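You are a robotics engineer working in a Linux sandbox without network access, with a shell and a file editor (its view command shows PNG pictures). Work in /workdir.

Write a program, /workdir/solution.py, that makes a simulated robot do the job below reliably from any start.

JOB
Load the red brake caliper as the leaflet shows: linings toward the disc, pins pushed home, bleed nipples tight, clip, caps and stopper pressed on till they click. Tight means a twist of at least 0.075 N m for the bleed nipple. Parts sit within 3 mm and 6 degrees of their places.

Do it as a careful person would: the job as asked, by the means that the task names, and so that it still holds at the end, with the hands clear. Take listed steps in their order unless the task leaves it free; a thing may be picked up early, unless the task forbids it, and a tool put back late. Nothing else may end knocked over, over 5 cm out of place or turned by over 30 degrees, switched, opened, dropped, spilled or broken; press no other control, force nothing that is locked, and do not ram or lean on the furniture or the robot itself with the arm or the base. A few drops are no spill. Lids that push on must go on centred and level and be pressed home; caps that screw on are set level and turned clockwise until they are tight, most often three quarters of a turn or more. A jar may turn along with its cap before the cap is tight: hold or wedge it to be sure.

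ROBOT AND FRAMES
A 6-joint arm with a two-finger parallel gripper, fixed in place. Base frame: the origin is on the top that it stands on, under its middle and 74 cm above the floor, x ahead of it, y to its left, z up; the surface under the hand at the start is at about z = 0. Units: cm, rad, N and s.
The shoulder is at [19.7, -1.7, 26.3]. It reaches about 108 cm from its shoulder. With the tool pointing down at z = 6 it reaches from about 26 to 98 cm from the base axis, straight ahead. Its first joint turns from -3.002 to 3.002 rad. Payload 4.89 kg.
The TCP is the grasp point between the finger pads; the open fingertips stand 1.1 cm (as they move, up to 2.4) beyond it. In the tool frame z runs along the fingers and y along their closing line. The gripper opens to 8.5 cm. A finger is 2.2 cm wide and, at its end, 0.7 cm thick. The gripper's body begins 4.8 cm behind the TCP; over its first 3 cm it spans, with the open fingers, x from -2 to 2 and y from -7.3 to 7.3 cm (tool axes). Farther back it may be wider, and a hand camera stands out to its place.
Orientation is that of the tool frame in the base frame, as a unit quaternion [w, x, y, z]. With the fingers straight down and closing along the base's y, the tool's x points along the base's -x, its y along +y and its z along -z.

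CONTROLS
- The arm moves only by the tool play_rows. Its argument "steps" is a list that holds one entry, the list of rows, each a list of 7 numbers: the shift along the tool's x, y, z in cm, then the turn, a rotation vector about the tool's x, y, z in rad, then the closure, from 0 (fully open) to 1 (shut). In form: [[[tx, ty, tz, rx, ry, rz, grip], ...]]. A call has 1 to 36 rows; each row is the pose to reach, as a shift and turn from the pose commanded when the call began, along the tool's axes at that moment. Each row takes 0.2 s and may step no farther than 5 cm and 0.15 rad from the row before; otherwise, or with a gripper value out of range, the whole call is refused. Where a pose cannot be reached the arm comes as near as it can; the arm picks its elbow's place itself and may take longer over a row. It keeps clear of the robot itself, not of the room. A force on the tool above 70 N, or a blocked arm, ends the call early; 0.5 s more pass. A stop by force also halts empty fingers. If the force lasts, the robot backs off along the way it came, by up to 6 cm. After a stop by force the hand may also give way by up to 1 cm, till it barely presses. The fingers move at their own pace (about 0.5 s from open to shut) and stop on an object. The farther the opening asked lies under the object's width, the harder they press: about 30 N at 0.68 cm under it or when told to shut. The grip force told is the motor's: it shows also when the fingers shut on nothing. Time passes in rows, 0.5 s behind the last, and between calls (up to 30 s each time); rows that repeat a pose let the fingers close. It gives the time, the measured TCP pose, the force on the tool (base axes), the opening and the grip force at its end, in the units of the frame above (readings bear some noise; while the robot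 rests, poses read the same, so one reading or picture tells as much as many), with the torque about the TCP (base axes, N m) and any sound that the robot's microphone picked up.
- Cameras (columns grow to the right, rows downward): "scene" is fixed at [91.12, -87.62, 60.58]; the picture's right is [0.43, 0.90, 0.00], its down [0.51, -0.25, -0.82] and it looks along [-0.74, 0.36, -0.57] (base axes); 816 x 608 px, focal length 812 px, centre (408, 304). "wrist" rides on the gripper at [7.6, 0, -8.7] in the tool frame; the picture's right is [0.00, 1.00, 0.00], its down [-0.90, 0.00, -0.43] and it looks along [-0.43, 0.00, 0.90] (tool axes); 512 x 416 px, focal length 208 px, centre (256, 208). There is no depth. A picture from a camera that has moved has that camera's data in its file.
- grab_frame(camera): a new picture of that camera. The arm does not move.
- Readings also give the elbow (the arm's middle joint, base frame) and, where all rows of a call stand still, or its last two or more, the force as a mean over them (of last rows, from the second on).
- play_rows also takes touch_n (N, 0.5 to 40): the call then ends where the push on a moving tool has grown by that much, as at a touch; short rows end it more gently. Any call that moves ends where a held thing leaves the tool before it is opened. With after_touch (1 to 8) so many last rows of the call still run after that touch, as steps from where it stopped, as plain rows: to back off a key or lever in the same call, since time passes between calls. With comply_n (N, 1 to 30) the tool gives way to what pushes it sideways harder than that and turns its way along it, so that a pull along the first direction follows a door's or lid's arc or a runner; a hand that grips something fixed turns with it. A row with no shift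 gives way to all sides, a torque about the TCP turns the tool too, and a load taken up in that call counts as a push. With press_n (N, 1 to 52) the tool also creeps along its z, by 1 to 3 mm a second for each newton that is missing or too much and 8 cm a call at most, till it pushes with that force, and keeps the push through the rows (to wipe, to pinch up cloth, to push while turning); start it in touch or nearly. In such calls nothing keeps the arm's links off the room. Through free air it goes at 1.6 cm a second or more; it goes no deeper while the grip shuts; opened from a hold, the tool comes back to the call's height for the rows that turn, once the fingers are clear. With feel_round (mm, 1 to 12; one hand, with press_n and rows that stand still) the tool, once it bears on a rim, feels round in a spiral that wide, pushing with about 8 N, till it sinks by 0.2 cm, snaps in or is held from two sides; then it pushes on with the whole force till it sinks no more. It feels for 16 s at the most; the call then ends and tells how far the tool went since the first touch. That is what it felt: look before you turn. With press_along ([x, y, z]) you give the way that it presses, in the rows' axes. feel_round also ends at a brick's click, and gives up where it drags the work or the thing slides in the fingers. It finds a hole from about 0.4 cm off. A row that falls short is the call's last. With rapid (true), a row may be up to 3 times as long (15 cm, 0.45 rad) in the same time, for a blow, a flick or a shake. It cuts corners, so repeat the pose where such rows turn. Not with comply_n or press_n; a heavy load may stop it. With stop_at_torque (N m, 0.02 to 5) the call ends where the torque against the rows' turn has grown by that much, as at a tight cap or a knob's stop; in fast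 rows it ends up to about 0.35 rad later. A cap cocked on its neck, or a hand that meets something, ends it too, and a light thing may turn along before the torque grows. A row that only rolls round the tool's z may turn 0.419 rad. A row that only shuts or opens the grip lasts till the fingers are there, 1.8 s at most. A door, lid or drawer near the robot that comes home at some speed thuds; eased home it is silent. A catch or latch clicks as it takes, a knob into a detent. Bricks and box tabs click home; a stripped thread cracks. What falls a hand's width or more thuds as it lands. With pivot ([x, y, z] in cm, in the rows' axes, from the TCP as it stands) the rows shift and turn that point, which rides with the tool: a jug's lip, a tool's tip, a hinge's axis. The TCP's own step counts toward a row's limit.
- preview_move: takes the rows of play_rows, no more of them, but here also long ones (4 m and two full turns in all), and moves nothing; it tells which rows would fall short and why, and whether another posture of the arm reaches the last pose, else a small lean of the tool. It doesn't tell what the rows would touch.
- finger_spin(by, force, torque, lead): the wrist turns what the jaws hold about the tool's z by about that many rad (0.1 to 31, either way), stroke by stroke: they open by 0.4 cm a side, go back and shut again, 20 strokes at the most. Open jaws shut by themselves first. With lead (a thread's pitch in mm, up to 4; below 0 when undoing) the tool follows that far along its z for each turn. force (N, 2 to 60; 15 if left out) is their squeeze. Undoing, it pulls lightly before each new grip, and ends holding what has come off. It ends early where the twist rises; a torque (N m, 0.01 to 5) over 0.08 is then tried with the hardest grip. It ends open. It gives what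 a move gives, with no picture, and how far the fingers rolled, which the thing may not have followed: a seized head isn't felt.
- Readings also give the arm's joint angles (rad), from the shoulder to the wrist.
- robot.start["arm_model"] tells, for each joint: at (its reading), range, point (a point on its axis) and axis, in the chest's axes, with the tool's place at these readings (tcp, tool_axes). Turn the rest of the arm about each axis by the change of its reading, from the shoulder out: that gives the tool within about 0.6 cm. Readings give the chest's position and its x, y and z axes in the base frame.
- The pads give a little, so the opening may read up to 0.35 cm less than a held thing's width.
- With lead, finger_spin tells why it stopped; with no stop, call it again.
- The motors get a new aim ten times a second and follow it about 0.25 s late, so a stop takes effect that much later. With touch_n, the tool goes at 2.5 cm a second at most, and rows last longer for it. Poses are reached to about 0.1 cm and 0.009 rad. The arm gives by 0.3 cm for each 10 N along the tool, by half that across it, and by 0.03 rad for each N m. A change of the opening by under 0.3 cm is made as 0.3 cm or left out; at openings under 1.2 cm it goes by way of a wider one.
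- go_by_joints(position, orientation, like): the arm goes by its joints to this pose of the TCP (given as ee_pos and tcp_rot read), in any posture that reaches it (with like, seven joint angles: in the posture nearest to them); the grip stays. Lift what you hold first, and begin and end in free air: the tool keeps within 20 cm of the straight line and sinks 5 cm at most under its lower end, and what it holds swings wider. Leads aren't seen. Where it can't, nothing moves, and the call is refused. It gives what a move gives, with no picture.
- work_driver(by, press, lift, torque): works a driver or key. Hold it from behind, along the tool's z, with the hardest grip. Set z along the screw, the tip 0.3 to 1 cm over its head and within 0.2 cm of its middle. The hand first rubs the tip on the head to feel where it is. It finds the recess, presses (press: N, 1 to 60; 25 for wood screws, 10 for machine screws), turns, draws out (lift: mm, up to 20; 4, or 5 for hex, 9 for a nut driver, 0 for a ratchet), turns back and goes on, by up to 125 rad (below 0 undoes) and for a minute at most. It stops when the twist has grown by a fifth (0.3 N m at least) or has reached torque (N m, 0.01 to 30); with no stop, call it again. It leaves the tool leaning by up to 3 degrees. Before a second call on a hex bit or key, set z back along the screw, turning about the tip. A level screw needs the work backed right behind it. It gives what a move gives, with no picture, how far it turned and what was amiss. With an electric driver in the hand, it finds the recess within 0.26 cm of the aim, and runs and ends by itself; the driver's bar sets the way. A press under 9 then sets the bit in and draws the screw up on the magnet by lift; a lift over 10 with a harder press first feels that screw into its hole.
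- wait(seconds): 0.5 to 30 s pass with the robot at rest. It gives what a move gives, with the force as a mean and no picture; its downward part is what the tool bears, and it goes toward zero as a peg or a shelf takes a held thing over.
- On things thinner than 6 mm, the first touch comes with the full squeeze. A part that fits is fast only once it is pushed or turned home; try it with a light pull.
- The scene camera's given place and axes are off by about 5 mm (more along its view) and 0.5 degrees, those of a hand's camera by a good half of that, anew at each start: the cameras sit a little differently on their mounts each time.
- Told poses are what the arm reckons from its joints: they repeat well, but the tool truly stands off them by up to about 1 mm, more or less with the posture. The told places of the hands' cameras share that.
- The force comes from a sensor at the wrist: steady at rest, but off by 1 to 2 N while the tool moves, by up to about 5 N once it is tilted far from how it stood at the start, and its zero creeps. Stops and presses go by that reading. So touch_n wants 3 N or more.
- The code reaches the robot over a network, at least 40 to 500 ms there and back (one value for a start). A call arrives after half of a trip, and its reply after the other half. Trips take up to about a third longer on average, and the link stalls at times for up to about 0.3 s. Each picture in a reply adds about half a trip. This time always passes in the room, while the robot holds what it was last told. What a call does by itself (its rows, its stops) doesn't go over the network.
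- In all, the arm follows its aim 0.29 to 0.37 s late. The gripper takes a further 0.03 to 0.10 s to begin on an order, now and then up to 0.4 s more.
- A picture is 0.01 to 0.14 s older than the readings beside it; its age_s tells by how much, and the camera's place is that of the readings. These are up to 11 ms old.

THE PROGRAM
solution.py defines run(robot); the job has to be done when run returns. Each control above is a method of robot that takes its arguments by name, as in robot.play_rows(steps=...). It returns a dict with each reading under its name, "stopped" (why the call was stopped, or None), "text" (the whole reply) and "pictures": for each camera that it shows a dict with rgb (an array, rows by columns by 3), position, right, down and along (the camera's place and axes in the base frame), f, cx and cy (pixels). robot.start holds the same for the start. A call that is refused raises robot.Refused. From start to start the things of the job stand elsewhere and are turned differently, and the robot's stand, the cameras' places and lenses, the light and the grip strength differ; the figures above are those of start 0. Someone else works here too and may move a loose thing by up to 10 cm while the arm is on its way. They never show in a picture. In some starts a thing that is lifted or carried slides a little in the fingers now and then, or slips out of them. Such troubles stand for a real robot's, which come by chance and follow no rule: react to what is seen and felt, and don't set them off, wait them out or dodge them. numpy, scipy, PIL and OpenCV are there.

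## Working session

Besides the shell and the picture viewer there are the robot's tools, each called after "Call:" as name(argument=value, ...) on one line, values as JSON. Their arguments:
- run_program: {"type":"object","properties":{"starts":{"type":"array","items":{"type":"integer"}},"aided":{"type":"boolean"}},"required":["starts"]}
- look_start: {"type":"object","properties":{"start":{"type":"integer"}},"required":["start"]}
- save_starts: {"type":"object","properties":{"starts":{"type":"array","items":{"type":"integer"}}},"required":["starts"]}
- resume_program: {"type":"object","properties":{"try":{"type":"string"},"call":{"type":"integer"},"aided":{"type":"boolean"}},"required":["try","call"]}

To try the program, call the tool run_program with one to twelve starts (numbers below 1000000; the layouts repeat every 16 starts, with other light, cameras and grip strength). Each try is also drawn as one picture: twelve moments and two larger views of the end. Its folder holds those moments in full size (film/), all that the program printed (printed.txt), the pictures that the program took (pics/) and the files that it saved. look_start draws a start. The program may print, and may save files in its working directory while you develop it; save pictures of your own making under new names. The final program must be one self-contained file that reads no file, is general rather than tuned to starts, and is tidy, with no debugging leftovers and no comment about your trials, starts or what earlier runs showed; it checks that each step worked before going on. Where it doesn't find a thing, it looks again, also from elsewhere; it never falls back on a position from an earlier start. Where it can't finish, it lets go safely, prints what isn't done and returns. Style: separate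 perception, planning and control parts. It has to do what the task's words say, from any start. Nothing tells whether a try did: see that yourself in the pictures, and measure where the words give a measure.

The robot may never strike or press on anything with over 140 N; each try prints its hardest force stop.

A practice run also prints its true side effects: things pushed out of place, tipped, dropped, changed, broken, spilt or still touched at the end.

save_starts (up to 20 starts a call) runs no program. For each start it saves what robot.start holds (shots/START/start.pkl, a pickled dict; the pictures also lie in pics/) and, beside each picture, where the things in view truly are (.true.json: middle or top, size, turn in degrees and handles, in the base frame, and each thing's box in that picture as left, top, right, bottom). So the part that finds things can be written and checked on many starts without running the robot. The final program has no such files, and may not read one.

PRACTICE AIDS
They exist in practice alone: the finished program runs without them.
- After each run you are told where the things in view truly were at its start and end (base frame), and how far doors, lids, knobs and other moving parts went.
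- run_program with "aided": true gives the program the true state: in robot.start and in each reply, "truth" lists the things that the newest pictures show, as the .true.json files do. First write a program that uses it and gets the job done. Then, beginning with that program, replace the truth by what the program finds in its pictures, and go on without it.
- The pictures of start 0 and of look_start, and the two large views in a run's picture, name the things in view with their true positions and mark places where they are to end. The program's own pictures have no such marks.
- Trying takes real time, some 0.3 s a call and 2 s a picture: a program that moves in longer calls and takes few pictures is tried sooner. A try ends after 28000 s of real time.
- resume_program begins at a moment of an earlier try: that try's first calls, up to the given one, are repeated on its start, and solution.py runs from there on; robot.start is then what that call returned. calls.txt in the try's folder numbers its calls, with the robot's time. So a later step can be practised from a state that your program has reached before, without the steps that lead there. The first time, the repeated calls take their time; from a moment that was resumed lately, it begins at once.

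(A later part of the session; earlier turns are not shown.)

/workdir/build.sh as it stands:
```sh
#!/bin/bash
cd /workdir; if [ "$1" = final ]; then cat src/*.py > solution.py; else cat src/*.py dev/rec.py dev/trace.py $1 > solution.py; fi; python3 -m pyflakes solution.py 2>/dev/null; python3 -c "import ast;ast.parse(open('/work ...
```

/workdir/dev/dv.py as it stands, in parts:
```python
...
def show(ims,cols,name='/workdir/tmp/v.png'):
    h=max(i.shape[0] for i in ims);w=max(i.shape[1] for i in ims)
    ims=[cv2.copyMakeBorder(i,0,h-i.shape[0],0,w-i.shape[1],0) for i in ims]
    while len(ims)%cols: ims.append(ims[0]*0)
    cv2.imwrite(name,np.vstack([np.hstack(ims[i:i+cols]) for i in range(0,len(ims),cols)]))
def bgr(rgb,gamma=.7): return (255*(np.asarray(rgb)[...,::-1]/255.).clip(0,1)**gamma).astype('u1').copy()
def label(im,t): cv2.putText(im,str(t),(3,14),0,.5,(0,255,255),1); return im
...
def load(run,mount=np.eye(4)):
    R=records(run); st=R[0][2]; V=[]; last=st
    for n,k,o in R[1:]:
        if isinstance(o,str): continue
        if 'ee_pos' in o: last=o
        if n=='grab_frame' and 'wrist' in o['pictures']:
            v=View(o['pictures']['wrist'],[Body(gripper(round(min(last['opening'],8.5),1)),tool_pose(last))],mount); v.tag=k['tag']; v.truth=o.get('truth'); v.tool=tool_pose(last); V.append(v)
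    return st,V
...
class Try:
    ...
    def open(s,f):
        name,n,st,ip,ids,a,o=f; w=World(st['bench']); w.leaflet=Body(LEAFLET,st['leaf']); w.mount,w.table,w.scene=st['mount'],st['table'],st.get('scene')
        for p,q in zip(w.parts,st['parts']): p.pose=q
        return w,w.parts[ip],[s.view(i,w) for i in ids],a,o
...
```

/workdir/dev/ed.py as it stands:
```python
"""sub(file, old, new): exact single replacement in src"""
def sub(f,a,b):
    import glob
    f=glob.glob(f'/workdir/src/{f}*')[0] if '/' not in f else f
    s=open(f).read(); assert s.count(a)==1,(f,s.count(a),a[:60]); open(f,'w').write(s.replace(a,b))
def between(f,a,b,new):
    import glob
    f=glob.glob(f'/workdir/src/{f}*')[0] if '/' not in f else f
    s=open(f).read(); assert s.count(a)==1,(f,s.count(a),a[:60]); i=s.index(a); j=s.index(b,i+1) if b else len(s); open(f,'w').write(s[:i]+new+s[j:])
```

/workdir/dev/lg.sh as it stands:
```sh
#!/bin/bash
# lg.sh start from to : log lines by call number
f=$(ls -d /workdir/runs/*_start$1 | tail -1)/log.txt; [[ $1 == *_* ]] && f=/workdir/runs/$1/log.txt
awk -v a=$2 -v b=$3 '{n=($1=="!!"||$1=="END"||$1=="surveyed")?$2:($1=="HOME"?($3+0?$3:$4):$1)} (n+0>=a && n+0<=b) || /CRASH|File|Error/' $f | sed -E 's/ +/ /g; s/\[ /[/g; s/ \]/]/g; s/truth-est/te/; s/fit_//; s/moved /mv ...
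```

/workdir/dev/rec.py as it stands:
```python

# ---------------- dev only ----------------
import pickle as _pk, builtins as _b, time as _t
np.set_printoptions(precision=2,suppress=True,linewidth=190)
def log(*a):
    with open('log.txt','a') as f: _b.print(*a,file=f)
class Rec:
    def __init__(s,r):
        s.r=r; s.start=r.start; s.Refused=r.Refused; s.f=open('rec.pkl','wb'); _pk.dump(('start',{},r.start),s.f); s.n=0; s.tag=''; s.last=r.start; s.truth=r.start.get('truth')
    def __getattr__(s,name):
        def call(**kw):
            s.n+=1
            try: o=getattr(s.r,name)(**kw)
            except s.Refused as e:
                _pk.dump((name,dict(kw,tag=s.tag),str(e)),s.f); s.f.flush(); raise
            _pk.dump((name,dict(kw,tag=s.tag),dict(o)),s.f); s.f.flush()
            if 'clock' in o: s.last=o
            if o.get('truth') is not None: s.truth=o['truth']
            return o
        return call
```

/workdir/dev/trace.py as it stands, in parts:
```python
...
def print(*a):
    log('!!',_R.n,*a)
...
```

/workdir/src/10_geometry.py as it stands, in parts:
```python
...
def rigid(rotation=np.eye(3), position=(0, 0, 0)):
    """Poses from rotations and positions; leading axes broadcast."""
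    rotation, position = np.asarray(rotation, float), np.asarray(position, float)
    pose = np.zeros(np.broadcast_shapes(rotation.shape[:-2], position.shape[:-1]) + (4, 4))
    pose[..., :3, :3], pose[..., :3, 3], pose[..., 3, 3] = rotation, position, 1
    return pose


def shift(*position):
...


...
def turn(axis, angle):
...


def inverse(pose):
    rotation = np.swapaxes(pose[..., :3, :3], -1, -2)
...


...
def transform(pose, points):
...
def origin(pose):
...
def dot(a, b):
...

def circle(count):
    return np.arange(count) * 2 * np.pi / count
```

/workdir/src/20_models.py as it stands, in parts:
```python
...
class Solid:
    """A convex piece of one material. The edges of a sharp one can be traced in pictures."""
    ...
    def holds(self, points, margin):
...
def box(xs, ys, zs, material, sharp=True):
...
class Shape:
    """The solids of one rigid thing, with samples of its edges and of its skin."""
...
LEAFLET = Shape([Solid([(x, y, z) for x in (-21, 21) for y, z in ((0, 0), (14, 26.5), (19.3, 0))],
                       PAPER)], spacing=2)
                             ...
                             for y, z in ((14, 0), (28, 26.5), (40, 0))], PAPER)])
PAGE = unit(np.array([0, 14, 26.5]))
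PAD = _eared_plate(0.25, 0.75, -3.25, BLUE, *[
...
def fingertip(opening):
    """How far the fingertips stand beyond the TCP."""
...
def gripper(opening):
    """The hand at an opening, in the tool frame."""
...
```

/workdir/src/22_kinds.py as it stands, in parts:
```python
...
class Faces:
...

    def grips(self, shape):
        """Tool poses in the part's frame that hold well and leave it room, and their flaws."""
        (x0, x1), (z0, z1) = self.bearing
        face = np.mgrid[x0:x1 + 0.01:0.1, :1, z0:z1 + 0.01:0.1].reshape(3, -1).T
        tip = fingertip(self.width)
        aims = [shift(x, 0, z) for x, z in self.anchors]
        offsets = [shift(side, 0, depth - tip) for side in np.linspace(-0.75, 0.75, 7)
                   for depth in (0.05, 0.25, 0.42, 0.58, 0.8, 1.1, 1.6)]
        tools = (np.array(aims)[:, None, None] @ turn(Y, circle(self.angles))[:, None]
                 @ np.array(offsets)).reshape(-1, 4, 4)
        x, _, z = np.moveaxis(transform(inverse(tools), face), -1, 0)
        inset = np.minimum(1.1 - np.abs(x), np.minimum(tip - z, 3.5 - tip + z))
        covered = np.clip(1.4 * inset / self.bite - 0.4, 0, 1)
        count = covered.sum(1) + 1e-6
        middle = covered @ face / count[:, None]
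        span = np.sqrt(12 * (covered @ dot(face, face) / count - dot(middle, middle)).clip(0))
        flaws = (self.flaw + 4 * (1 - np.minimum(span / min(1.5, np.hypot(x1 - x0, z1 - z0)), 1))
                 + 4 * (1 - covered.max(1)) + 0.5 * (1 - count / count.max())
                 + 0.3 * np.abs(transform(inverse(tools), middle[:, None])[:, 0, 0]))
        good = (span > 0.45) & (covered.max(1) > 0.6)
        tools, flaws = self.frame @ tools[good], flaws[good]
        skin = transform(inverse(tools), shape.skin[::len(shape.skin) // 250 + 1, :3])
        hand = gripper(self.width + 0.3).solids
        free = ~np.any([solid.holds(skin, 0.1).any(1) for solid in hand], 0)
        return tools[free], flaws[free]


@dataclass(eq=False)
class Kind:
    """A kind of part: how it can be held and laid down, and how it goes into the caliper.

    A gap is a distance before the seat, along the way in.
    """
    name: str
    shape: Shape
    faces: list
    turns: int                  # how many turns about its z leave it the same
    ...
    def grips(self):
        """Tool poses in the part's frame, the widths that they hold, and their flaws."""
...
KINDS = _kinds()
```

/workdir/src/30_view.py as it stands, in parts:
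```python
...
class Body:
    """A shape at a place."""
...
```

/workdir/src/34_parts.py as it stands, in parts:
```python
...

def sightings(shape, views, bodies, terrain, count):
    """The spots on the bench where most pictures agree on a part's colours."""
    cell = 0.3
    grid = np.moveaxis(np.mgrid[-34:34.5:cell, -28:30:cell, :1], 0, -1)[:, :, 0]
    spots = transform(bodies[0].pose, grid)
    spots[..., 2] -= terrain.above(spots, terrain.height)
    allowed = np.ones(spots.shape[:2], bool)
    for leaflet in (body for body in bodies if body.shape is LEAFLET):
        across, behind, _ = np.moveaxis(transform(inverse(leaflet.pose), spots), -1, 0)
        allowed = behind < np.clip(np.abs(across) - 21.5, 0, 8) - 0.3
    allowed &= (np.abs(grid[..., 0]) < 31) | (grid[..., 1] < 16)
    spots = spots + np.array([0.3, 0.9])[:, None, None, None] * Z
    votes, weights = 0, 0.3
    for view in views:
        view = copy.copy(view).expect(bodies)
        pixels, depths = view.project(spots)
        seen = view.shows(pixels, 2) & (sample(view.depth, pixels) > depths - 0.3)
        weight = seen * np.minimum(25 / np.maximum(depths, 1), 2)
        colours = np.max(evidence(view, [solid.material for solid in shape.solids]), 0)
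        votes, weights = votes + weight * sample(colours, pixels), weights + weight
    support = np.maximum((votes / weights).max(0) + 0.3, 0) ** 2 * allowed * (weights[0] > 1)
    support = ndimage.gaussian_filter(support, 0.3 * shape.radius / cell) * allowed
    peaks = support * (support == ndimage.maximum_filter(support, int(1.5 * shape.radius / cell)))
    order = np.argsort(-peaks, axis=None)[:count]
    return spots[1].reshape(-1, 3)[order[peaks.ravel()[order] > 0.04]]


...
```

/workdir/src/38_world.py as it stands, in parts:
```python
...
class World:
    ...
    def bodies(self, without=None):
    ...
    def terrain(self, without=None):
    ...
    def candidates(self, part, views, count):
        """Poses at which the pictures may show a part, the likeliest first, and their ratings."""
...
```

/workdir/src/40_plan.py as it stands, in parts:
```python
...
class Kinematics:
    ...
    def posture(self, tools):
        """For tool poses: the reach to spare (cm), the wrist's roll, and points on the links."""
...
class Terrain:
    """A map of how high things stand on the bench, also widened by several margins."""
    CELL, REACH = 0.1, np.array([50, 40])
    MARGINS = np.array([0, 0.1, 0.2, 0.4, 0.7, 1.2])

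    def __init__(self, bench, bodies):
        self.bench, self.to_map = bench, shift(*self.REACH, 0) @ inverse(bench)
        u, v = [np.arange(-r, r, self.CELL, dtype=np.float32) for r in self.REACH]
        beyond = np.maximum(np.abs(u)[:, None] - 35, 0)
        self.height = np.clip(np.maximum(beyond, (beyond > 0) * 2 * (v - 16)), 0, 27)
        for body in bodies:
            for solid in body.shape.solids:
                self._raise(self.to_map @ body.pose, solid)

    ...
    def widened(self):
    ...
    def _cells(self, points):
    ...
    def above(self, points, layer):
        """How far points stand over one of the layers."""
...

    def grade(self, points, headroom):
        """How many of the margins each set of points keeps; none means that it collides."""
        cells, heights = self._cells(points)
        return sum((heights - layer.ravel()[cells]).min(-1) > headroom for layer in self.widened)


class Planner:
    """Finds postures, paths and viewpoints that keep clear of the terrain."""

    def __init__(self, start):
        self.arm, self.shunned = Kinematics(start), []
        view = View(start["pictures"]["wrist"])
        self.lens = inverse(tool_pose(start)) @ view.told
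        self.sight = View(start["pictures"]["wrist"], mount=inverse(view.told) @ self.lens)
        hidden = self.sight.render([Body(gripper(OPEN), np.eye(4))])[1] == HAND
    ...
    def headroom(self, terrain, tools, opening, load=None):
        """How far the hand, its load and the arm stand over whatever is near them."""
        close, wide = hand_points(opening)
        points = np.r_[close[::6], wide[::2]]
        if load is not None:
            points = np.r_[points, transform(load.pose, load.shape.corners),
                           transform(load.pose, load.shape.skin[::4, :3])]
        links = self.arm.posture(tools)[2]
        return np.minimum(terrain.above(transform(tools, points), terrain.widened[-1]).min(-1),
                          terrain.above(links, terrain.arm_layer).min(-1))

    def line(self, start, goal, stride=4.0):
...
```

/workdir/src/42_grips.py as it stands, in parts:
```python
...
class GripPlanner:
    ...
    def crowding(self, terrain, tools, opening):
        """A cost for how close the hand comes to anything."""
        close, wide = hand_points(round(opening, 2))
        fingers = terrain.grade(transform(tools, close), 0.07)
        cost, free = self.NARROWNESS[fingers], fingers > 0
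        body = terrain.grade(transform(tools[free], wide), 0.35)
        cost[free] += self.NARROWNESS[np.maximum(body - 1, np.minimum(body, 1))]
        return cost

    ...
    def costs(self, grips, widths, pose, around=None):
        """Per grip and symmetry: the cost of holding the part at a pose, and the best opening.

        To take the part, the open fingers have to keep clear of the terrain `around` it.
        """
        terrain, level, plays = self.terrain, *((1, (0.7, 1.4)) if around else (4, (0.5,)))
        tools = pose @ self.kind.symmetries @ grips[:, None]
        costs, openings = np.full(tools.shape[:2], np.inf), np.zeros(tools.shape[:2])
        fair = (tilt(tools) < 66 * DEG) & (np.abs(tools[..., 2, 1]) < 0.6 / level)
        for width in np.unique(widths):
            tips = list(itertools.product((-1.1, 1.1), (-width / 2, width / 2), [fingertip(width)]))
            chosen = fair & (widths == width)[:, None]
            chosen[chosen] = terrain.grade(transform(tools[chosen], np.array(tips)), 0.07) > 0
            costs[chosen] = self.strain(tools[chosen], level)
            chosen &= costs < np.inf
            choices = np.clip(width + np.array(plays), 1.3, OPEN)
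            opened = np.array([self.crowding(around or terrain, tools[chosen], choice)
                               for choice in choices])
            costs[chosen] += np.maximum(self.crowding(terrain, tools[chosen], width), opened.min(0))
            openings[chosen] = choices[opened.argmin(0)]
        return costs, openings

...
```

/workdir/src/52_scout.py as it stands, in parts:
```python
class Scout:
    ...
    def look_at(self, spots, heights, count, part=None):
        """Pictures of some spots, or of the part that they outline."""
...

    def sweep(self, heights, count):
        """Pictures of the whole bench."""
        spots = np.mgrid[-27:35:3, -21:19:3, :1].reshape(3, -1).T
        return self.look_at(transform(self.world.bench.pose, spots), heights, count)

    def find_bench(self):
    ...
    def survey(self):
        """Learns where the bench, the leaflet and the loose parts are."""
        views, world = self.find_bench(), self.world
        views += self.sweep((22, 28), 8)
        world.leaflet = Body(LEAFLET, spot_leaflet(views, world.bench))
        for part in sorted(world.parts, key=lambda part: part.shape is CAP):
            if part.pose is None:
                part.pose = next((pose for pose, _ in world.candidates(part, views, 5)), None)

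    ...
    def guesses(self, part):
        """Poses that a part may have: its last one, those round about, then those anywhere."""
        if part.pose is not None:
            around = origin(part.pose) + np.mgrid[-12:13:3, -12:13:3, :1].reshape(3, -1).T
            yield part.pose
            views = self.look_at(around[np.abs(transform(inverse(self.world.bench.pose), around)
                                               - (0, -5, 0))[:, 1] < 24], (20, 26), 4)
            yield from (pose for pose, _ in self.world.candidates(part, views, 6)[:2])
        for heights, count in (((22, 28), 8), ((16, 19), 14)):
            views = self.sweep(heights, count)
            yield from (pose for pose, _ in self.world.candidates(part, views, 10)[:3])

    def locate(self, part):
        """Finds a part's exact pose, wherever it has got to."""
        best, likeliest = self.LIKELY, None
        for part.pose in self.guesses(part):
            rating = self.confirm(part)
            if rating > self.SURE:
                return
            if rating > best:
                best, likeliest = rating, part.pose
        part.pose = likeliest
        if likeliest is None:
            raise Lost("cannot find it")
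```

View /workdir/tmp/v.png

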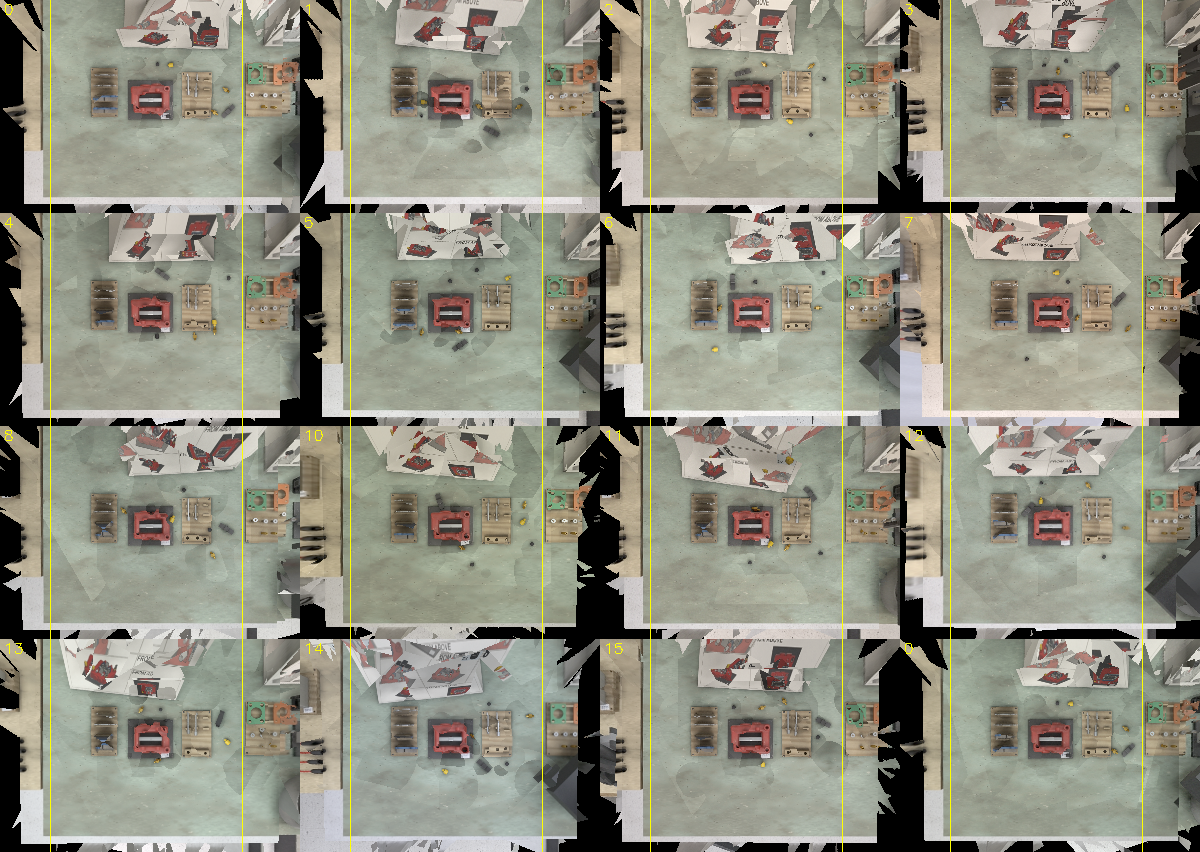

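```bash
cd /workdir/dev; cat > _e.py <<'E'
from ed import *
sub('10','''def circle(count):
    return np.arange(count) * 2 * np.pi / count
''','''def circle(count):
    return np.arange(count) * 2 * np.pi / count


def in_batches(function, items, size=200):
    """Applies a function to a long array piece by piece, which takes less memory."""
    return np.concatenate([function(items[k:k + size]) for k in range(0, max(len(items), 1), size)])
''')
between('22','''    def grips(self, shape):''','''@dataclass(eq=False)
class Kind''','''    def grips(self, shape):
        """Tool poses in the part's frame that hold well and leave it room, and their flaws."""
        (x0, x1), (z0, z1) = self.bearing
        size, tip = np.hypot(x1 - x0, z1 - z0), fingertip(self.width)
        cell, sides = (0.2, 3) if min(x1 - x0, z1 - z0) > 3 else (0.1, 7)
        face = np.mgrid[x0:x1 + 0.01:cell, :1, z0:z1 + 0.01:cell].reshape(3, -1).T
        aims = [shift(x, 0, z) for x, z in self.anchors]
        offsets = [shift(side, 0, depth - tip) for side in np.linspace(-0.75, 0.75, sides)
                   for depth in (0.05, 0.25, 0.42, 0.58, 0.8, 1.1, 1.6)]
        tools = (np.array(aims)[:, None, None] @ turn(Y, circle(self.angles))[:, None]
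                 @ np.array(offsets)).reshape(-1, 4, 4)

        def touch(tools):
            """How much of the face is covered, how well, how far apart, and how far off centre."""
            x, _, z = np.moveaxis(transform(inverse(tools), face), -1, 0)
            inset = np.minimum(1.1 - np.abs(x), np.minimum(tip - z, 3.5 - tip + z))
            covered = np.clip(1.4 * inset / self.bite - 0.4, 0, 1)
            count = covered.sum(1) + 1e-6
            middle = covered @ face / count[:, None]
            spread = (covered @ dot(face, face) / count - dot(middle, middle)).clip(0)
            return np.c_[count, covered.max(1), np.sqrt(12 * spread), np.abs(dot(covered, x) / count)]

        def leaves_room(tools):
            skin = transform(inverse(tools), shape.skin[::len(shape.skin) // 250 + 1, :3])
            return ~np.any([solid.holds(skin, 0.1).any(1)
                            for solid in gripper(self.width + 0.3).solids], 0)

        count, hold, span, aside = in_batches(touch, tools).T
        flaws = (self.flaw + 4 * (1 - np.minimum(span / min(1.5, size), 1)) + 4 * (1 - hold)
                 + 0.5 * (1 - count / count.max()) + 0.3 * aside)
        good = (span > 0.45) & (hold > 0.6)
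        good[good] = in_batches(leaves_room, self.frame @ tools[good])
        return self.frame @ tools[good], flaws[good]


''')
sub('42','''        fingers = terrain.grade(transform(tools, close), 0.07)
        cost, free = self.NARROWNESS[fingers], fingers > 0
        body = terrain.grade(transform(tools[free], wide), 0.35)
''','''        fingers = terrain.grade(tools, close, 0.07)
        cost, free = self.NARROWNESS[fingers], fingers > 0
        body = terrain.grade(tools[free], wide, 0.35)
''')
sub('42','terrain.grade(transform(tools[chosen], np.array(tips)), 0.07) > 0','terrain.grade(tools[chosen], np.array(tips), 0.07) > 0')
between('40','''    def grade(self, points, headroom):''','''class Planner''','''    def grade(self, poses, points, headroom):
        """How many of the margins some points keep at each pose; none means that they collide."""
        def kept(poses):
            cells, heights = self._cells(transform(poses, points))
            return sum((heights - layer.ravel()[cells]).min(-1) > headroom for layer in self.widened)

        return in_batches(kept, poses, 100000 // len(points))


''')
sub('40','''        links = self.arm.posture(tools)[2]
        return np.minimum(terrain.above(transform(tools, points), terrain.widened[-1]).min(-1),
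                          terrain.above(links, terrain.arm_layer).min(-1))
''','''        hand = in_batches(lambda some: terrain.above(transform(some, points),
                                                     terrain.widened[-1]).min(-1), tools)
        return np.minimum(hand, terrain.above(self.arm.posture(tools)[2], terrain.arm_layer).min(-1))
''')
# surroundings
sub('20','''PAGE = unit''','''# What stands beside the bench and is to be left alone: a board, its leaflet, and another table.
NEIGHBOURS = Shape([box((38.3, 70), (-7.7, 15.7), (0, 3), WOOD),
                    Solid([(x, y, z) for x in (43, 70) for y, z in ((17, 0), (30, 27), (50, 0))], PAPER),
                    Solid([(x, y, z) for x, z in ((-43, 0), (-70, 0), (-70, 27)) for y in (-50, 50)],
                          WOOD)])
PAGE = unit''')
sub('40','''        u, v = [np.arange(-r, r, self.CELL, dtype=np.float32) for r in self.REACH]
        beyond = np.maximum(np.abs(u)[:, None] - 35, 0)
        self.height = np.clip(np.maximum(beyond, (beyond > 0) * 2 * (v - 16)), 0, 27)
        for body in bodies:
''','''        self.height = np.zeros(np.round(2 * self.REACH / self.CELL).astype(int), np.float32)
        for body in [Body(NEIGHBOURS, bench), *bodies]:
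''')
sub('40','np.array([50, 40])','np.array([54, 40])')
between('34','''def sightings(''','''    spots = spots + np.array([0.3, 0.9])''','''def within_bounds(bodies, spots):
    """Which points lie on the table, neither behind the leaflet nor among the neighbours."""
    local = transform(inverse(bodies[0].pose), spots) * (1, 1, 0)
    inside = (np.abs(local[..., 0] - 1) < 43) & (np.abs(local[..., 1] + 4) < 34)
    for solid in NEIGHBOURS.solids:
        inside &= ~solid.holds(local, 0.3)
    for leaflet in (body for body in bodies if body.shape is LEAFLET):
        across, behind, _ = np.moveaxis(transform(inverse(leaflet.pose), spots), -1, 0)
        inside &= behind < np.clip(np.abs(across) - 21.5, 0, 8) - 0.3
    return inside


def sightings(shape, views, bodies, terrain, count):
    """The spots on the bench where most pictures agree on a part's colours."""
    cell = 0.3
    spots = transform(bodies[0].pose, np.moveaxis(np.mgrid[-42:44:cell, -38:30:cell, :1], 0, -1)[:, :, 0])
    spots[..., 2] -= terrain.above(spots, terrain.height)
    allowed = within_bounds(bodies, spots)
''')
sub('52','''    def sweep(self, heights, count):
        """Pictures of the whole bench."""
        spots = np.mgrid[-27:35:3, -21:19:3, :1].reshape(3, -1).T
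        return self.look_at(transform(self.world.bench.pose, spots), heights, count)
''','''    def sweep(self, frame, reach, heights, count):
        """Pictures of the table within some reach to each side of a frame."""
        grid = np.mgrid[-1:1:17j, -1:1:13j, :1].reshape(3, -1).T * (*reach, 0)
        spots = transform(frame, grid)
        return self.look_at(spots[within_bounds(self.world.bodies(), spots)], heights, count)
''')
sub('52','views += self.sweep((22, 28), 8)','views += self.sweep(world.bench.pose @ shift(3, -1.5, 0), (30, 19.5), (22, 28), 8)')
between('52','''        if part.pose is not None:
            around''','''    def locate''','''        bench, sweeps = self.world.bench.pose, []
        if part.pose is not None:
            sweeps.append((rigid(bench[:3, :3], origin(part.pose) * (1, 1, 0)), (12, 12), (20, 26), 4))
            yield part.pose
        sweeps += [(bench @ shift(1, -5, 0), (41, 30), (22, 28), 12),
                   (bench @ shift(3, -1.5, 0), (32, 21), (16, 19), 14)]
        for sweep in sweeps:
            views = self.sweep(*sweep)
            yield from (pose for pose, _ in self.world.candidates(part, views, 4 + len(views) // 2)[:3])

''')
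E
python3 _e.py; cd ..; ./build.sh; cd dev; cat > _t.py <<'E'
from dv import *
import resource
rss=lambda:resource.getrusage(0).ru_maxrss//1024
print(rss())
for k in KINDS:
    t=time.time(); print(k.name,len(k.grips[0]),'%.1fs'%(time.time()-t),rss())
E
python3 _t.py; /usr/bin/time -v python3 replay.py 011_start33 x 2>&1 | grep -E 'Maximum res|Elapsed|Error'; grep -E 'HOME|CRASH|END|!!' ../tmp/f/log.txt | cut -c1-60 | tail -22
```

```text
81
pad 8202 2.9s 97
shim 2235 0.9s 100
pin 1831 0.5s 100
clip 2413 1.3s 101
bleed nipple 1192 0.6s 101
cap 1190 0.4s 101
stopper 1204 0.5s 101
HOME pad 63 t=85 gap 0.00
HOME pad 96 t=136 gap 0.00
HOME shim 125 t=188 gap 0.00
HOME shim 154 t=241 gap 0.00
HOME pin 185 t=293 gap 0.00
HOME pin 216 t=343 gap 0.00
HOME clip 245 t=377 gap 0.00
!! 396 Stopped: could not fit the bleed nipple
END 397 t=589 cpu 106
```

```bash
cd /workdir/dev; ./lg.sh 10 355 440 170
```

```text
 355 spin (True, 0.017) [5.46 3.76 10.1] F[0.3 -0.6 0.3] w2.20 the twist at the wrist rose to the torque asked for
 363 lying bleed nipple [5.52 3.71 7.79] z [-0.01 0. 1.] r=0.76 mv0.31 1deg te [0.04 -0.01 0.01] t0
HOME bleed nipple 363 t=872 gap -0.01
 369 lying bleed nipple [4.51 -8.68 0.72] z [-0.89 0.46 0.08] r=0.6 mv0.09 4deg te [0.05 -0.02 -0.02] t90
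 369 grasp [4.15 -9.72 2.83] tilt 16 w3.0 o4.3 stages
!! 376 bleed nipple: the fingers missed it
 385 lying bleed nipple [4.37 -8.91 0.7] z [-0.9 0.45 -0.] r=0.66 mv0.28 5deg te [0.09 0.01 -0.] t90
 385 grasp [3.99 -9.66 2.88] tilt 15 w3.0 o4.3 stages
!! 392 bleed nipple: the fingers missed it
 401 lying bleed nipple [4.23 -8.83 0.7] z [-0.89 0.45 -0.] r=0.65 mv0.21 0deg te [0.03 -0.07 0.] t90
 401 grasp [3.65 -9.99 2.7] tilt 45 w3.0 o3.7 stages
!! 408 bleed nipple: the fingers missed it
 417 lying bleed nipple [4.03 -8.91 0.7] z [-0.85 0.53 -0.] r=0.66 mv0.33 5deg te [0.03 0.01 -0.] t90
 417 grasp [5.69 -9.94 2.73] tilt 0 w0.9 o1.6 stages
 427 place [-0. -15. 0.7] gap None tilt 0 w0.88
```

```bash
cd /workdir/dev; cat calls.py; python3 calls.py 021_start10 370 378 2>&1 | cut -c1-200;  python3 calls.py 021_start10 390 393 | cut -c1-200; python3 calls.py 021_start10 406 409 | cut -c1-200; grep -h "w3.0" ../runs/0[12]*/log.txt | cut -c1-90| head -20
```

```text
from dv import *
run=sys.argv[1]; run=run if 'start' in run else sorted(glob.glob(f'/workdir/runs/*_start{run}'))[-1].split('/')[-1]
R=records(run); B=fits(run)[0][2]['bench']; a,b=int(sys.argv[2]),int(sys.argv[3]); prev=None
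np.set_printoptions(precision=2)
for n,(name,k,o) in enumerate(R):
    if isinstance(o,str): print(n,'refused',o) if a<=n<=b else 0; continue
    if 'ee_pos' not in o: continue
    P=tool_pose(o)
    if a<=n<=b:
        r=np.array(k['steps'][0]) if 'steps' in k else np.zeros((1,7))
        print(n,len(r),k.get('touch_n',''),'cmd',rotate(inverse(B)@prev,r[-1,:3]),'%.1f'%(length(r[-1,3:6])/DEG),'got',origin(inverse(B)@P)-origin(inverse(B)@prev),'%.1f'%(length(untwist(inverse(prev)@P)[3:])/DEG),'at',origin(inverse(B)@P),'F',rotate(inverse(B),np.array(o['ft_force'])).round(1),'w',o['opening'],(o['stopped'] or '')[:int(sys.argv[4]) if len(sys.argv)>4 else 45],o.get('heard',''))
    prev=P
370 1  cmd [0. 0. 0.] 0.0 got [0.02 0.01 0.08] 0.1 at [ -7.09 -10.36   4.8 ] F [-0.3  0.7  0.7] w 4.4  
371 22  cmd [9.38 0.59 3.77] 148.4 got [9.35 0.51 3.75] 148.7 at [ 2.26 -9.85  8.55] F [-0.1  0.4  0.5] w 4.4  
372 7  cmd [ 1.87  0.1  -3.7 ] 29.7 got [ 1.93  0.11 -3.72] 29.6 at [ 4.2  -9.74  4.83] F [0.1 0.1 0.4] w 4.4  
374 2 5 cmd [-0.01  0.   -0.5 ] 0.0 got [ 0.02 -0.   -0.52] 0.0 at [ 4.22 -9.74  4.31] F [0.2 0.3 0.9] w 4.4  
375 11 4 cmd [ 0.  -0.  -1.5] 0.0 got [-0.03 -0.   -1.49] 0.0 at [ 4.19 -9.74  2.82] F [0.5 0.5 0.5] w 4.4  
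376 1  cmd [0. 0. 0.] 0.0 got [-0.04  0.01  0.1 ] 0.1 at [ 4.15 -9.73  2.92] F [ 0.8 -0.5  3.7] w 2.24  
377 1  cmd [0. 0. 0.] 0.0 got [ 0.   -0.   -0.09] 0.0 at [ 4.15 -9.73  2.83] F [0.  0.2 0.8] w 3.48  
378 14 12 cmd [0.01 0.01 5.29] 0.0 got [ 0.04 -0.05  5.28] 0.0 at [ 4.18 -9.78  8.11] F [-0.  -0.1 -0.2] w 3.48  
390 2 5 cmd [-0.   0.  -0.5] 0.0 got [ 0.02 -0.   -0.42] 0.2 at [ 4.02 -9.67  4.46] F [0.3 0.4 0.5] w 4.36  
391 10 4 cmd [-0.   0.  -1.5] 0.0 got [-0.03  0.01 -1.59] 0.2 at [ 3.99 -9.66  2.87] F [0.2 0.4 0.5] w 4.36  
392 1  cmd [0. 0. 0.] 0.0 got [-0.01 -0.04  0.15] 0.2 at [ 3.98 -9.7   3.02] F [ 0.8 -0.2  4.1] w 2.2  
393 1  cmd [0. 0. 0.] 0.0 got [ 0.    0.02 -0.14] 0.1 at [ 3.98 -9.68  2.88] F [-0.1  0.2  0.5] w 3.44  
406 8 5 cmd [-0.    0.01 -3.16] 0.1 got [ 0.01  0.03 -3.13] 0.0 at [ 3.69 -9.99  4.24] F [ 1.  -1.6  0.6] w 3.64  
407 11 4 cmd [ 0.01  0.   -1.5 ] 0.0 got [ 0.04 -0.01 -1.52] 0.0 at [  3.73 -10.     2.72] F [ 0.7 -2.1  0.7] w 3.64  
408 1  cmd [0. 0. 0.] 0.0 got [-0.11 -0.27  0.17] 0.4 at [  3.62 -10.27   2.89] F [ 0.8 -9.2  2.7] w 2.04  
409 1  cmd [0. 0. 0.] 0.0 got [ 0.01 -0.01 -0.03] 0.3 at [  3.63 -10.28   2.86] F [ 1.1 -1.5  0.4] w 3.4  
  483 grasp [-0.22 17.57  2.87] tilt 16 w3.0 o4.3 stages
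  492 place [  5.   -15.     0.81] gap None tilt 0 w3.00
  494 place [  5.   -15.     0.81] gap None tilt 0 w3.00
  496 place [  5.   -15.     0.81] gap None tilt 0 w3.00
  369 grasp [ 4.15 -9.72  2.83] tilt 16 w3.0 o4.3 stages
  385 grasp [ 3.99 -9.66  2.88] tilt 15 w3.0 o4.3 stages
  401 grasp [ 3.65 -9.99  2.7 ] tilt 45 w3.0 o3.7 stages
  349 grasp [10.49 -1.97  3.14] tilt 15 w3.0 o3.7 stages
  428 grasp [30.78 -6.1   2.66] tilt 15 w3.0 o4.3 stages
```

```bash
cd /workdir/dev; cat e7.py; cat > _t.py <<'E'
from dv import *
for f in sorted(glob.glob('/workdir/shots/*/start.pkl'),key=lambda f:int(f.split('/')[-2])):
    s=pickle.load(open(f,'rb')); k=int(f.split('/')[-2]); q=np.array(s['joint angles'])
    if k<16 or k%16==9 or abs(q[3]-1.75)>.4: print(k,k%16,q,np.array(s['ee_pos']).round(0),np.array(s['elbow']).round(0))
m=s['arm_model']
for k in m: print(k,np.array(m[k]).round(2).tolist())
E
python3 _t.py; cat ../runs/015_start57/log.txt | cut -c1-260; cat ../runs/015_start41/log.txt | cut -c1-200
```

```text
def run(robot):
    robot=Rec(robot); hand=Hand(robot); pl=Planner(robot.start); log(robot.start['joint angles'])
    m=robot.start['arm_model']; chest=np.array(robot.start['chest position'])
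    def fk(q):
        T=np.eye(4)
        for a,p,d in zip(np.array(m['axis']),np.array(m['point'])+chest,q-np.array(m['at'])): T=T@shift(p)@turn(unit(a),d)@shift(-p)
        return T@rigid(Rotation.from_matrix(np.transpose(m['tool_axes'])).as_matrix(),m['tcp']+chest)
    def pv(P):
        o=robot.preview_move(steps=hand._rows(P)); s=o.get('would fall short')
        return 'ok' if s is None else s[s.index('('):][:110]
    q=np.array(robot.start['joint angles']); s=q[0]
    for goal in ([s,-.75,0,.4,-.35,1.57,q[6]],[s,-.75,0,.4,-.35,.7,q[6]],[s,.1,0,.5,.6,.7,q[6]],[0,.1,0,.9,1,1.57,0],[-1.3,.1,0,1.4,1.5,1.57,0]):
        q0=np.array(robot.last['joint angles']); n=int(np.ceil(abs(goal-q0).max()/.35))
        for k in range(1,n+1):
            q=q0+(goal-q0)*k/n; t=fk(q); qa=np.array(robot.last['joint angles'])
            try:
                hand._read(robot.go_by_joints(position=origin(t).tolist(),orientation=np.roll(Rotation.from_matrix(t[:3,:3]).as_quat(),1).tolist(),like=q.tolist())); hand.aim=hand.pose; how='joints'
            except robot.Refused as e:
                P=[fk(qa+(q-qa)*j/10) for j in range(1,11)]; how='rows '+pv(P)
                if how=='rows ok': hand.play(P); hand.aim=hand.pose
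            log(how,q,np.array(robot.last['joint angles']),robot.last['clock'],hand.stopped,hand.pose[:3,3],hand.force)
0 0 [-1.695  0.155  0.     1.747  1.904  1.573 -1.698] [ 13. -55.  31.] [ 6. -7. 68.]
1 1 [ 0.29  -0.182  0.     1.983  1.801  1.571  0.29 ] [41. 24. 35.] [-2. -1. 68.]
2 2 [1.358 0.204 0.    1.557 1.759 1.571 1.358] [ 5. 59. 36.] [ 7.  9. 68.]
3 3 [ 0.967 -0.131  0.     1.923  1.794  1.571  0.967] [19. 43. 36.] [ 2. -4. 68.]
4 4 [ 0.588 -0.159  0.     1.979  1.82   1.571  0.588] [33. 34. 34.] [-0. -3. 68.]
5 5 [-1.695  0.178  0.     1.719  1.897  1.571 -1.695] [ 13. -56.  31.] [ 6. -8. 68.]
6 6 [-1.346  0.178  0.     1.578  1.756  1.571 -1.344] [ 32. -52.  37.] [ 8. -7. 68.]
7 7 [-1.513  0.204  0.     1.787  1.991  1.571 -1.513] [ 22. -54.  28.] [ 7. -9. 68.]
8 8 [1.011 0.262 0.    1.56  1.82  1.571 1.011] [26. 57. 33.] [11. 10. 67.]
9 9 [-1.278  0.192  0.     1.763  1.953  1.571 -1.278] [ 35. -48.  29.] [ 9. -8. 68.]
10 10 [1.187 0.321 0.    1.484 1.805 1.571 1.185] [17. 62. 33.] [10. 13. 67.]
11 11 [0.642 0.201 0.    1.531 1.731 1.571 0.642] [44. 45. 38.] [12.  6. 68.]
12 12 [-1.293  0.157  0.     1.573  1.728  1.571 -1.292] [ 34. -50.  38.] [ 8. -6. 68.]
13 13 [0.585 0.162 0.    1.745 1.909 1.571 0.583] [44. 41. 31.] [11.  4. 68.]
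14 14 [-1.81   0.218  0.     1.541  1.759  1.571 -1.808] [  5. -59.  36.] [ 5. -9. 68.]
15 15 [0.691 0.188 0.    1.726 1.915 1.571 0.695] [40. 45. 31.] [12.  6. 68.]
55 7 [-1.274 -0.18   0.     2.154  1.974  1.571 -1.276] [ 30. -33.  28.] [ 4.  7. 68.]
57 9 [ 1.642 -1.634  0.     1.503 -0.134  1.571  1.641] [ -5. -38.  38.] [  8. -42.  24.]
64 0 [-1.916  0.724  0.     0.925  1.649  1.571 -1.918] [ -8. -77.  31.] [ -3. -27.  58.]
73 9 [-1.724 -0.168  0.     2.04   1.873  1.571 -1.724] [ 13. -42.  32.] [ 8.  7. 68.]
89 9 [ 1.585 -1.634  0.     1.491 -0.143  1.571  1.583] [ -7. -38.  38.] [  6. -42.  24.]
at [1.58, -1.63, 0.0, 1.49, -0.14, 1.57, 1.58]
range [[-2.97, 2.97], [-1.66, 1.95], [0.0, 0.0], [0.03, 2.86], [-1.15, 4.76], [-2.97, 2.97], [-3.05, 3.05]]
point [[6.0, 0.0, 0.0], [-7.8, -0.18, 0.0], [-7.8, -0.18, 0.0], [5.86, -42.42, -2.67], [5.94, -48.03, 36.13], [-6.76, -48.19, 36.13], [-6.9, -38.19, 26.13]]
axis [[0.0, 0.0, 1.0], [-1.0, -0.01, 0.0], [0.0, 0.0, 0.0], [-1.0, -0.01, 0.0], [1.0, 0.01, 0.0], [0.01, -1.0, -0.0], [-0.0, 0.0, -1.0]]
[1.642, -1.634, 0.0, 1.503, -0.134, 1.571, 1.641]
joints [ 1.64 -1.41  0.    1.23 -0.19  1.57  1.64] [ 1.64 -1.41  0.    1.23 -0.19  1.57  1.64] 1.2 None [ -4.53 -40.13  47.28] [ 0.2  0.1 -0.4]
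joints [ 1.64 -1.19  0.    0.95 -0.24  1.57  1.64] [ 1.64 -1.19  0.    0.95 -0.24  1.57  1.64] 2.5 None [ -4.66 -39.71  55.85] [ 0.1  0.1 -0.3]
joints [ 1.64 -0.97  0.    0.68 -0.3   1.57  1.64] [ 1.64 -0.97  0.    0.68 -0.3   1.57  1.64] 3.8 None [ -4.77 -37.39  63.57] [ 0.1  0.1 -0.4]
joints [ 1.64 -0.75  0.    0.4  -0.35  1.57  1.64] [ 1.64 -0.75  0.    0.41 -0.35  1.57  1.64] 5.0 None [ -5.05 -33.25  69.94] [ 0.1 -0.2 -0.1]
joints [ 1.64 -0.75  0.    0.41 -0.35  1.28  1.64] [ 1.64 -0.75  0.    0.41 -0.35  1.28  1.64] 6.3 None [-11.99 -33.76  70.95] [-0.4  1.1 -0.6]
joints [ 1.64 -0.75  0.    0.4  -0.35  0.99  1.64] [ 1.64 -0.74  0.    0.38 -0.36  1.    1.64] 7.5 None [-18.27 -34.23  73.99] [-0.7  1.1 -1.4]
joints [ 1.64 -0.75  0.    0.4  -0.35  0.7   1.64] [ 1.64 -0.75  0.    0.39 -0.35  0.7   1.64] 8.8 None [-23.52 -34.6   78.61] [-1.   1.6 -2. ]
rows (row 2: the arm would meet the robot's body; short by 1.6 cm and 0.0 rad; no clear posture reaches the last po [ 1.64 -0.46  0.    0.43 -0.04  0.7   1.64] [ 1.64 -0.75  0.    0.39 -0.35  0.7   1.64] 8.8 None [-23.52 -34.6   78.61] [-1.   1.6 -2. ]
rows (row 1: the arm would meet the robot's body; short by 1.6 cm and 0.0 rad; no clear posture reaches the last po [ 1.64 -0.18  0.    0.46  0.28  0.7   1.64] [ 1.64 -0.75  0.    0.39 -0.35  0.7   1.64] 8.8 None [-23.52 -34.6   78.61] [-1.   1.6 -2. ]
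rows (row 1: the arm would meet the robot's body; short by 3.9 cm and 0.0 rad; another posture of the arm reaches t [1.64 0.1  0.   0.5  0.6  0.7  1.64] [ 1.64 -0.75  0.    0.39 -0.35  0.7   1.64] 8.8 None [-23.52 -34.6   78.61] [-1.   1.6 -2. ]
rows (row 1: the arm would meet the robot's body; short by 2.4 cm and 0.035 rad; no clear posture reaches the last  [ 1.31 -0.58  0.    0.49 -0.08  0.88  1.31] [ 1.64 -0.75  0.    0.39 -0.35  0.7   1.64] 8.8 None [-23.52 -34.6   78.61] [-1.   1.6 -2. ]
rows (row 1: the arm would meet the robot's body; short by 5.1 cm and 0.07 rad; no clear posture reaches the last p [ 0.98 -0.41  0.    0.59  0.19  1.05  0.99] [ 1.64 -0.75  0.    0.39 -0.35  0.7   1.64] 8.8 None [-23.52 -34.6   78.61] [-1.   1.6 -2. ]
rows (row 1: the arm would meet the robot's body; short by 7.9 cm and 0.105 rad; another posture of the arm reaches [ 0.66 -0.24  0.    0.7   0.46  1.22  0.66] [ 1.64 -0.75  0.    0.39 -0.35  0.7   1.64] 8.8 None [-23.52 -34.6   78.61] [-1.   1.6 -2. ]
rows (row 1: the arm would meet the robot's body; short by 10.5 cm and 0.122 rad; another posture of the arm reache [ 0.33 -0.07  0.    0.8   0.73  1.4   0.33] [ 1.64 -0.75  0.    0.39 -0.35  0.7   1.64] 8.8 None [-23.52 -34.6   78.61] [-1.   1.6 -2. ]
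rows (row 1: the arm would meet the robot's body; short by 13.0 cm and 0.157 rad; another posture of the arm reache [0.   0.1  0.   0.9  1.   1.57 0.  ] [ 1.64 -0.75  0.    0.39 -0.35  0.7   1.64] 8.8 None [-23.52 -34.6   78.61] [-1.   1.6 -2. ]
rows (row 1: the arm would meet the robot's body; short by 2.1 cm and 0.017 rad; no clear posture reaches the last  [ 1.31 -0.65  0.    0.5  -0.15  0.8   1.46] [ 1.64 -0.75  0.    0.39 -0.35  0.7   1.64] 8.8 None [-23.52 -34.6   78.61] [-1.   1.6 -2. ]
rows (row 1: the arm would meet the robot's body; short by 4.3 cm and 0.052 rad; no clear posture reaches the last  [ 0.99 -0.56  0.    0.62  0.06  0.9   1.28] [ 1.64 -0.75  0.    0.39 -0.35  0.7   1.64] 8.8 None [-23.52 -34.6   78.61] [-1.   1.6 -2. ]
rows (row 1: the arm would meet the robot's body; short by 6.5 cm and 0.07 rad; another posture of the arm reaches  [ 0.66 -0.46  0.    0.73  0.26  0.99  1.09] [ 1.64 -0.75  0.    0.39 -0.35  0.7   1.64] 8.8 None [-23.52 -34.6   78.61] [-1.   1.6 -2. ]
rows (row 1: the arm would meet the robot's body; short by 8.8 cm and 0.105 rad; another posture of the arm reaches [ 0.33 -0.37  0.    0.84  0.47  1.09  0.91] [ 1.64 -0.75  0.    0.39 -0.35  0.7   1.64] 8.8 None [-23.52 -34.6   78.61] [-1.   1.6 -2. ]
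rows (row 1: the arm would meet the robot's body; short by 11.1 cm and 0.122 rad; another posture of the arm reache [ 0.01 -0.28  0.    0.95  0.68  1.18  0.73] [ 1.64 -0.75  0.    0.39 -0.35  0.7   1.64] 8.8 None [-23.52 -34.6   78.61] [-1.   1.6 -2. ]
rows (row 1: the arm would meet the robot's body; short by 13.3 cm and 0.157 rad; another posture of the arm reache [-0.32 -0.18  0.    1.06  0.88  1.28  0.55] [ 1.64 -0.75  0.    0.39 -0.35  0.7   1.64] 8.8 None [-23.52 -34.6   78.61] [-1.   1.6 -2. ]
rows (row 1: the arm would meet the robot's body; short by 15.4 cm and 0.175 rad; another posture of the arm reache [-0.65 -0.09  0.    1.18  1.09  1.38  0.36] [ 1.64 -0.75  0.    0.39 -0.35  0.7   1.64] 8.8 None [-23.52 -34.6   78.61] [-1.   1.6 -2. ]
rows (row 1: the arm would meet the robot's body; short by 17.6 cm and 0.209 rad; another posture of the arm reache [-0.97  0.01  0.    1.29  1.29  1.47  0.18] [ 1.64 -0.75  0.    0.39 -0.35  0.7   1.64] 8.8 None [-23.52 -34.6   78.61] [-1.   1.6 -2. ]
rows (row 1: the arm would meet the robot's body; short by 19.7 cm and 0.227 rad; another posture of the arm reache [-1.3   0.1   0.    1.4   1.5   1.57  0.  ] [ 1.64 -0.75  0.    0.39 -0.35  0.7   1.64] 8.8 None [-23.52 -34.6   78.61] [-1.   1.6 -2. ]
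[1.424, -1.632, 0.0, 1.463, -0.168, 1.571, 1.422]
joints [ 1.42 -1.41  0.    1.2  -0.21  1.57  1.42] [ 1.42 -1.41  0.    1.2  -0.21  1.57  1.42] 1.2 None [-13.11 -37.83  47.14] [-0.3  0.2 -0.2]
joints [ 1.42 -1.19  0.    0.93 -0.26  1.57  1.42] [ 1.43 -1.19  0.    0.93 -0.26  1.57  1.42] 2.6 None [-12.99 -37.17  55.69] [ 0.3 -0.4  0. ]
joints [ 1.42 -0.97  0.    0.67 -0.3   1.57  1.42] [ 1.42 -0.97  0.    0.67 -0.3   1.57  1.42] 3.9 None [-12.66 -34.43  63.52] [-0.5 -0.2 -0.6]
rows (row 9: the arm would meet the robot's body; short by 0.9 cm and 0.0 rad; no clear posture reaches the last po [ 1.42 -0.75  0.    0.4  -0.35  1.57  1.42] [ 1.42 -0.97  0.    0.67 -0.3   1.57  1.
joints [ 1.42 -0.9   0.    0.58 -0.32  1.28  1.42] [ 1.42 -0.89  0.    0.57 -0.32  1.28  1.42] 5.9 None [-19.31 -32.13  66.89] [ 0.4 -0.1  0.1]
joints [ 1.42 -0.82  0.    0.49 -0.33  0.99  1.42] [ 1.42 -0.81  0.    0.47 -0.35  1.    1.42] 7.2 None [-25.39 -29.72  72.  ] [1.9 0.8 0.4]
rows (row 2: the arm would meet the robot's body; short by 0.5 cm and 0.017 rad; no clear posture reaches the last  [ 1.42 -0.75  0.    0.4  -0.35  0.7   1.42] [ 1.42 -0.81  0.    0.47 -0.35  1.    1.
rows (row 1: the arm would meet the robot's body; short by 0.4 cm and 0.0 rad; no clear posture reaches the last po [ 1.42 -0.51  0.    0.48 -0.03  0.9   1.42] [ 1.42 -0.81  0.    0.47 -0.35  1.    1.
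joints [ 1.42 -0.2   0.    0.49  0.28  0.8   1.42] [ 1.43 -0.21  0.    0.5   0.29  0.8   1.42] 13.5 None [-22.09  16.73  88.1 ] [1.9 0.1 1.2]
joints [1.42 0.1  0.   0.5  0.6  0.7  1.42] [1.42 0.11 0.   0.49 0.58 0.7  1.41] 14.9 None [-20.21  40.64  85.35] [2.1 0.1 0.3]
joints [1.14 0.1  0.   0.57 0.67 0.88 1.13] [1.13 0.11 0.   0.56 0.66 0.87 1.12] 16.3 None [-3.9  47.36 80.53] [1.4 0.  1. ]
joints [0.85 0.1  0.   0.65 0.75 1.05 0.85] [0.85 0.1  0.   0.66 0.75 1.04 0.84] 17.8 None [13.94 47.77 76.02] [ 0.1 -0.2  0.5]
joints [0.57 0.1  0.   0.73 0.83 1.22 0.56] [0.57 0.1  0.   0.73 0.83 1.23 0.57] 19.3 None [30.97 41.58 72.07] [ 0.3 -0.7  0.4]
joints [0.28 0.1  0.   0.82 0.92 1.4  0.28] [0.29 0.1  0.   0.82 0.92 1.4  0.28] 21.5 None [44.68 29.64 68.49] [-0.1 -0.5 -0.3]
joints [0.   0.1  0.   0.9  1.   1.57 0.  ] [-0.    0.1   0.    0.9   1.    1.56 -0.01] 22.9 None [53.23 13.46 65.56] [-0.1  0.1  0.3]
joints [-0.33  0.1   0.    1.02  1.12  1.56 -0.  ] [-0.33  0.1   0.    1.02  1.12  1.56 -0.01] 25.2 None [57.3  -3.06 61.29] [-0.3  0.3  0.1]
joints [-0.65  0.1   0.    1.15  1.25  1.57 -0.  ] [-0.65  0.1   0.    1.15  1.24  1.56 -0.  ] 26.6 None [ 55.12 -20.48  56.69] [0.2 0.3 0. ]
joints [-0.98  0.1   0.    1.27  1.37  1.57 -0.  ] [-0.98  0.1   0.    1.27  1.37  1.56 -0.01] 28.1 None [ 46.66 -36.15  52.01] [-0.1  0.2  0.2]
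joints [-1.3   0.1   0.    1.4   1.5   1.57  0.  ] [-1.3   0.1   0.    1.4   1.5   1.57  0.  ] 30.3 None [ 33.28 -47.82  47.13] [-0.4  0.1 -0.1]Traceback (most recent call last):
  File "/workdir/dev/_t.py", line 6, in <module>
    for k in m: print(k,np.array(m[k]).round(2).tolist())
                        ~~~~~~~~~~~~~~~~~~~~^^^
numpy._core._exceptions._UFuncOutputCastingError: Cannot cast ufunc 'multiply' output from dtype('float64') to dtype('bool') with casting rule 'same_kind'
```

```bash
cd /workdir/dev; cat > _t.py <<'E'
from dv import *
ims=[]
for k in (57,89,9,2):
    s=pickle.load(open(f'/workdir/shots/{k}/start.pkl','rb')); ims.append(label(cv2.resize(bgr(s['pictures']['scene']['rgb'],.9),None,fx=.8,fy=.8),k)); print(k,np.array(s['pictures']['scene']['position']),np.array(s['pictures']['scene']['along']))
show(ims,2)
E
python3 _t.py; ls ../runs/015_start41 ../runs/015_start41/film
```

```text
57 [ 82.47 -49.08  82.3 ] [-0.661 -0.002 -0.751]
89 [ 90.65 -81.25  64.4 ] [-0.719  0.335 -0.609]
9 [ 84.42 -76.07  73.11] [-0.628  0.275 -0.728]
2 [-19.03 110.43  72.66] [ 0.52  -0.526 -0.673]
../runs/015_start41:
calls.txt
film
film.png
log.txt
pics
printed.txt
rec.pkl
solution.py

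../runs/015_start41/film:
00_0s.png
01_6s.png
02_6s.png
03_14s.png
04_14s.png
05_19s.png
06_19s.png
07_25s.png
08_25s.png
09_30s.png
10_30s.png
11_30s.png
```

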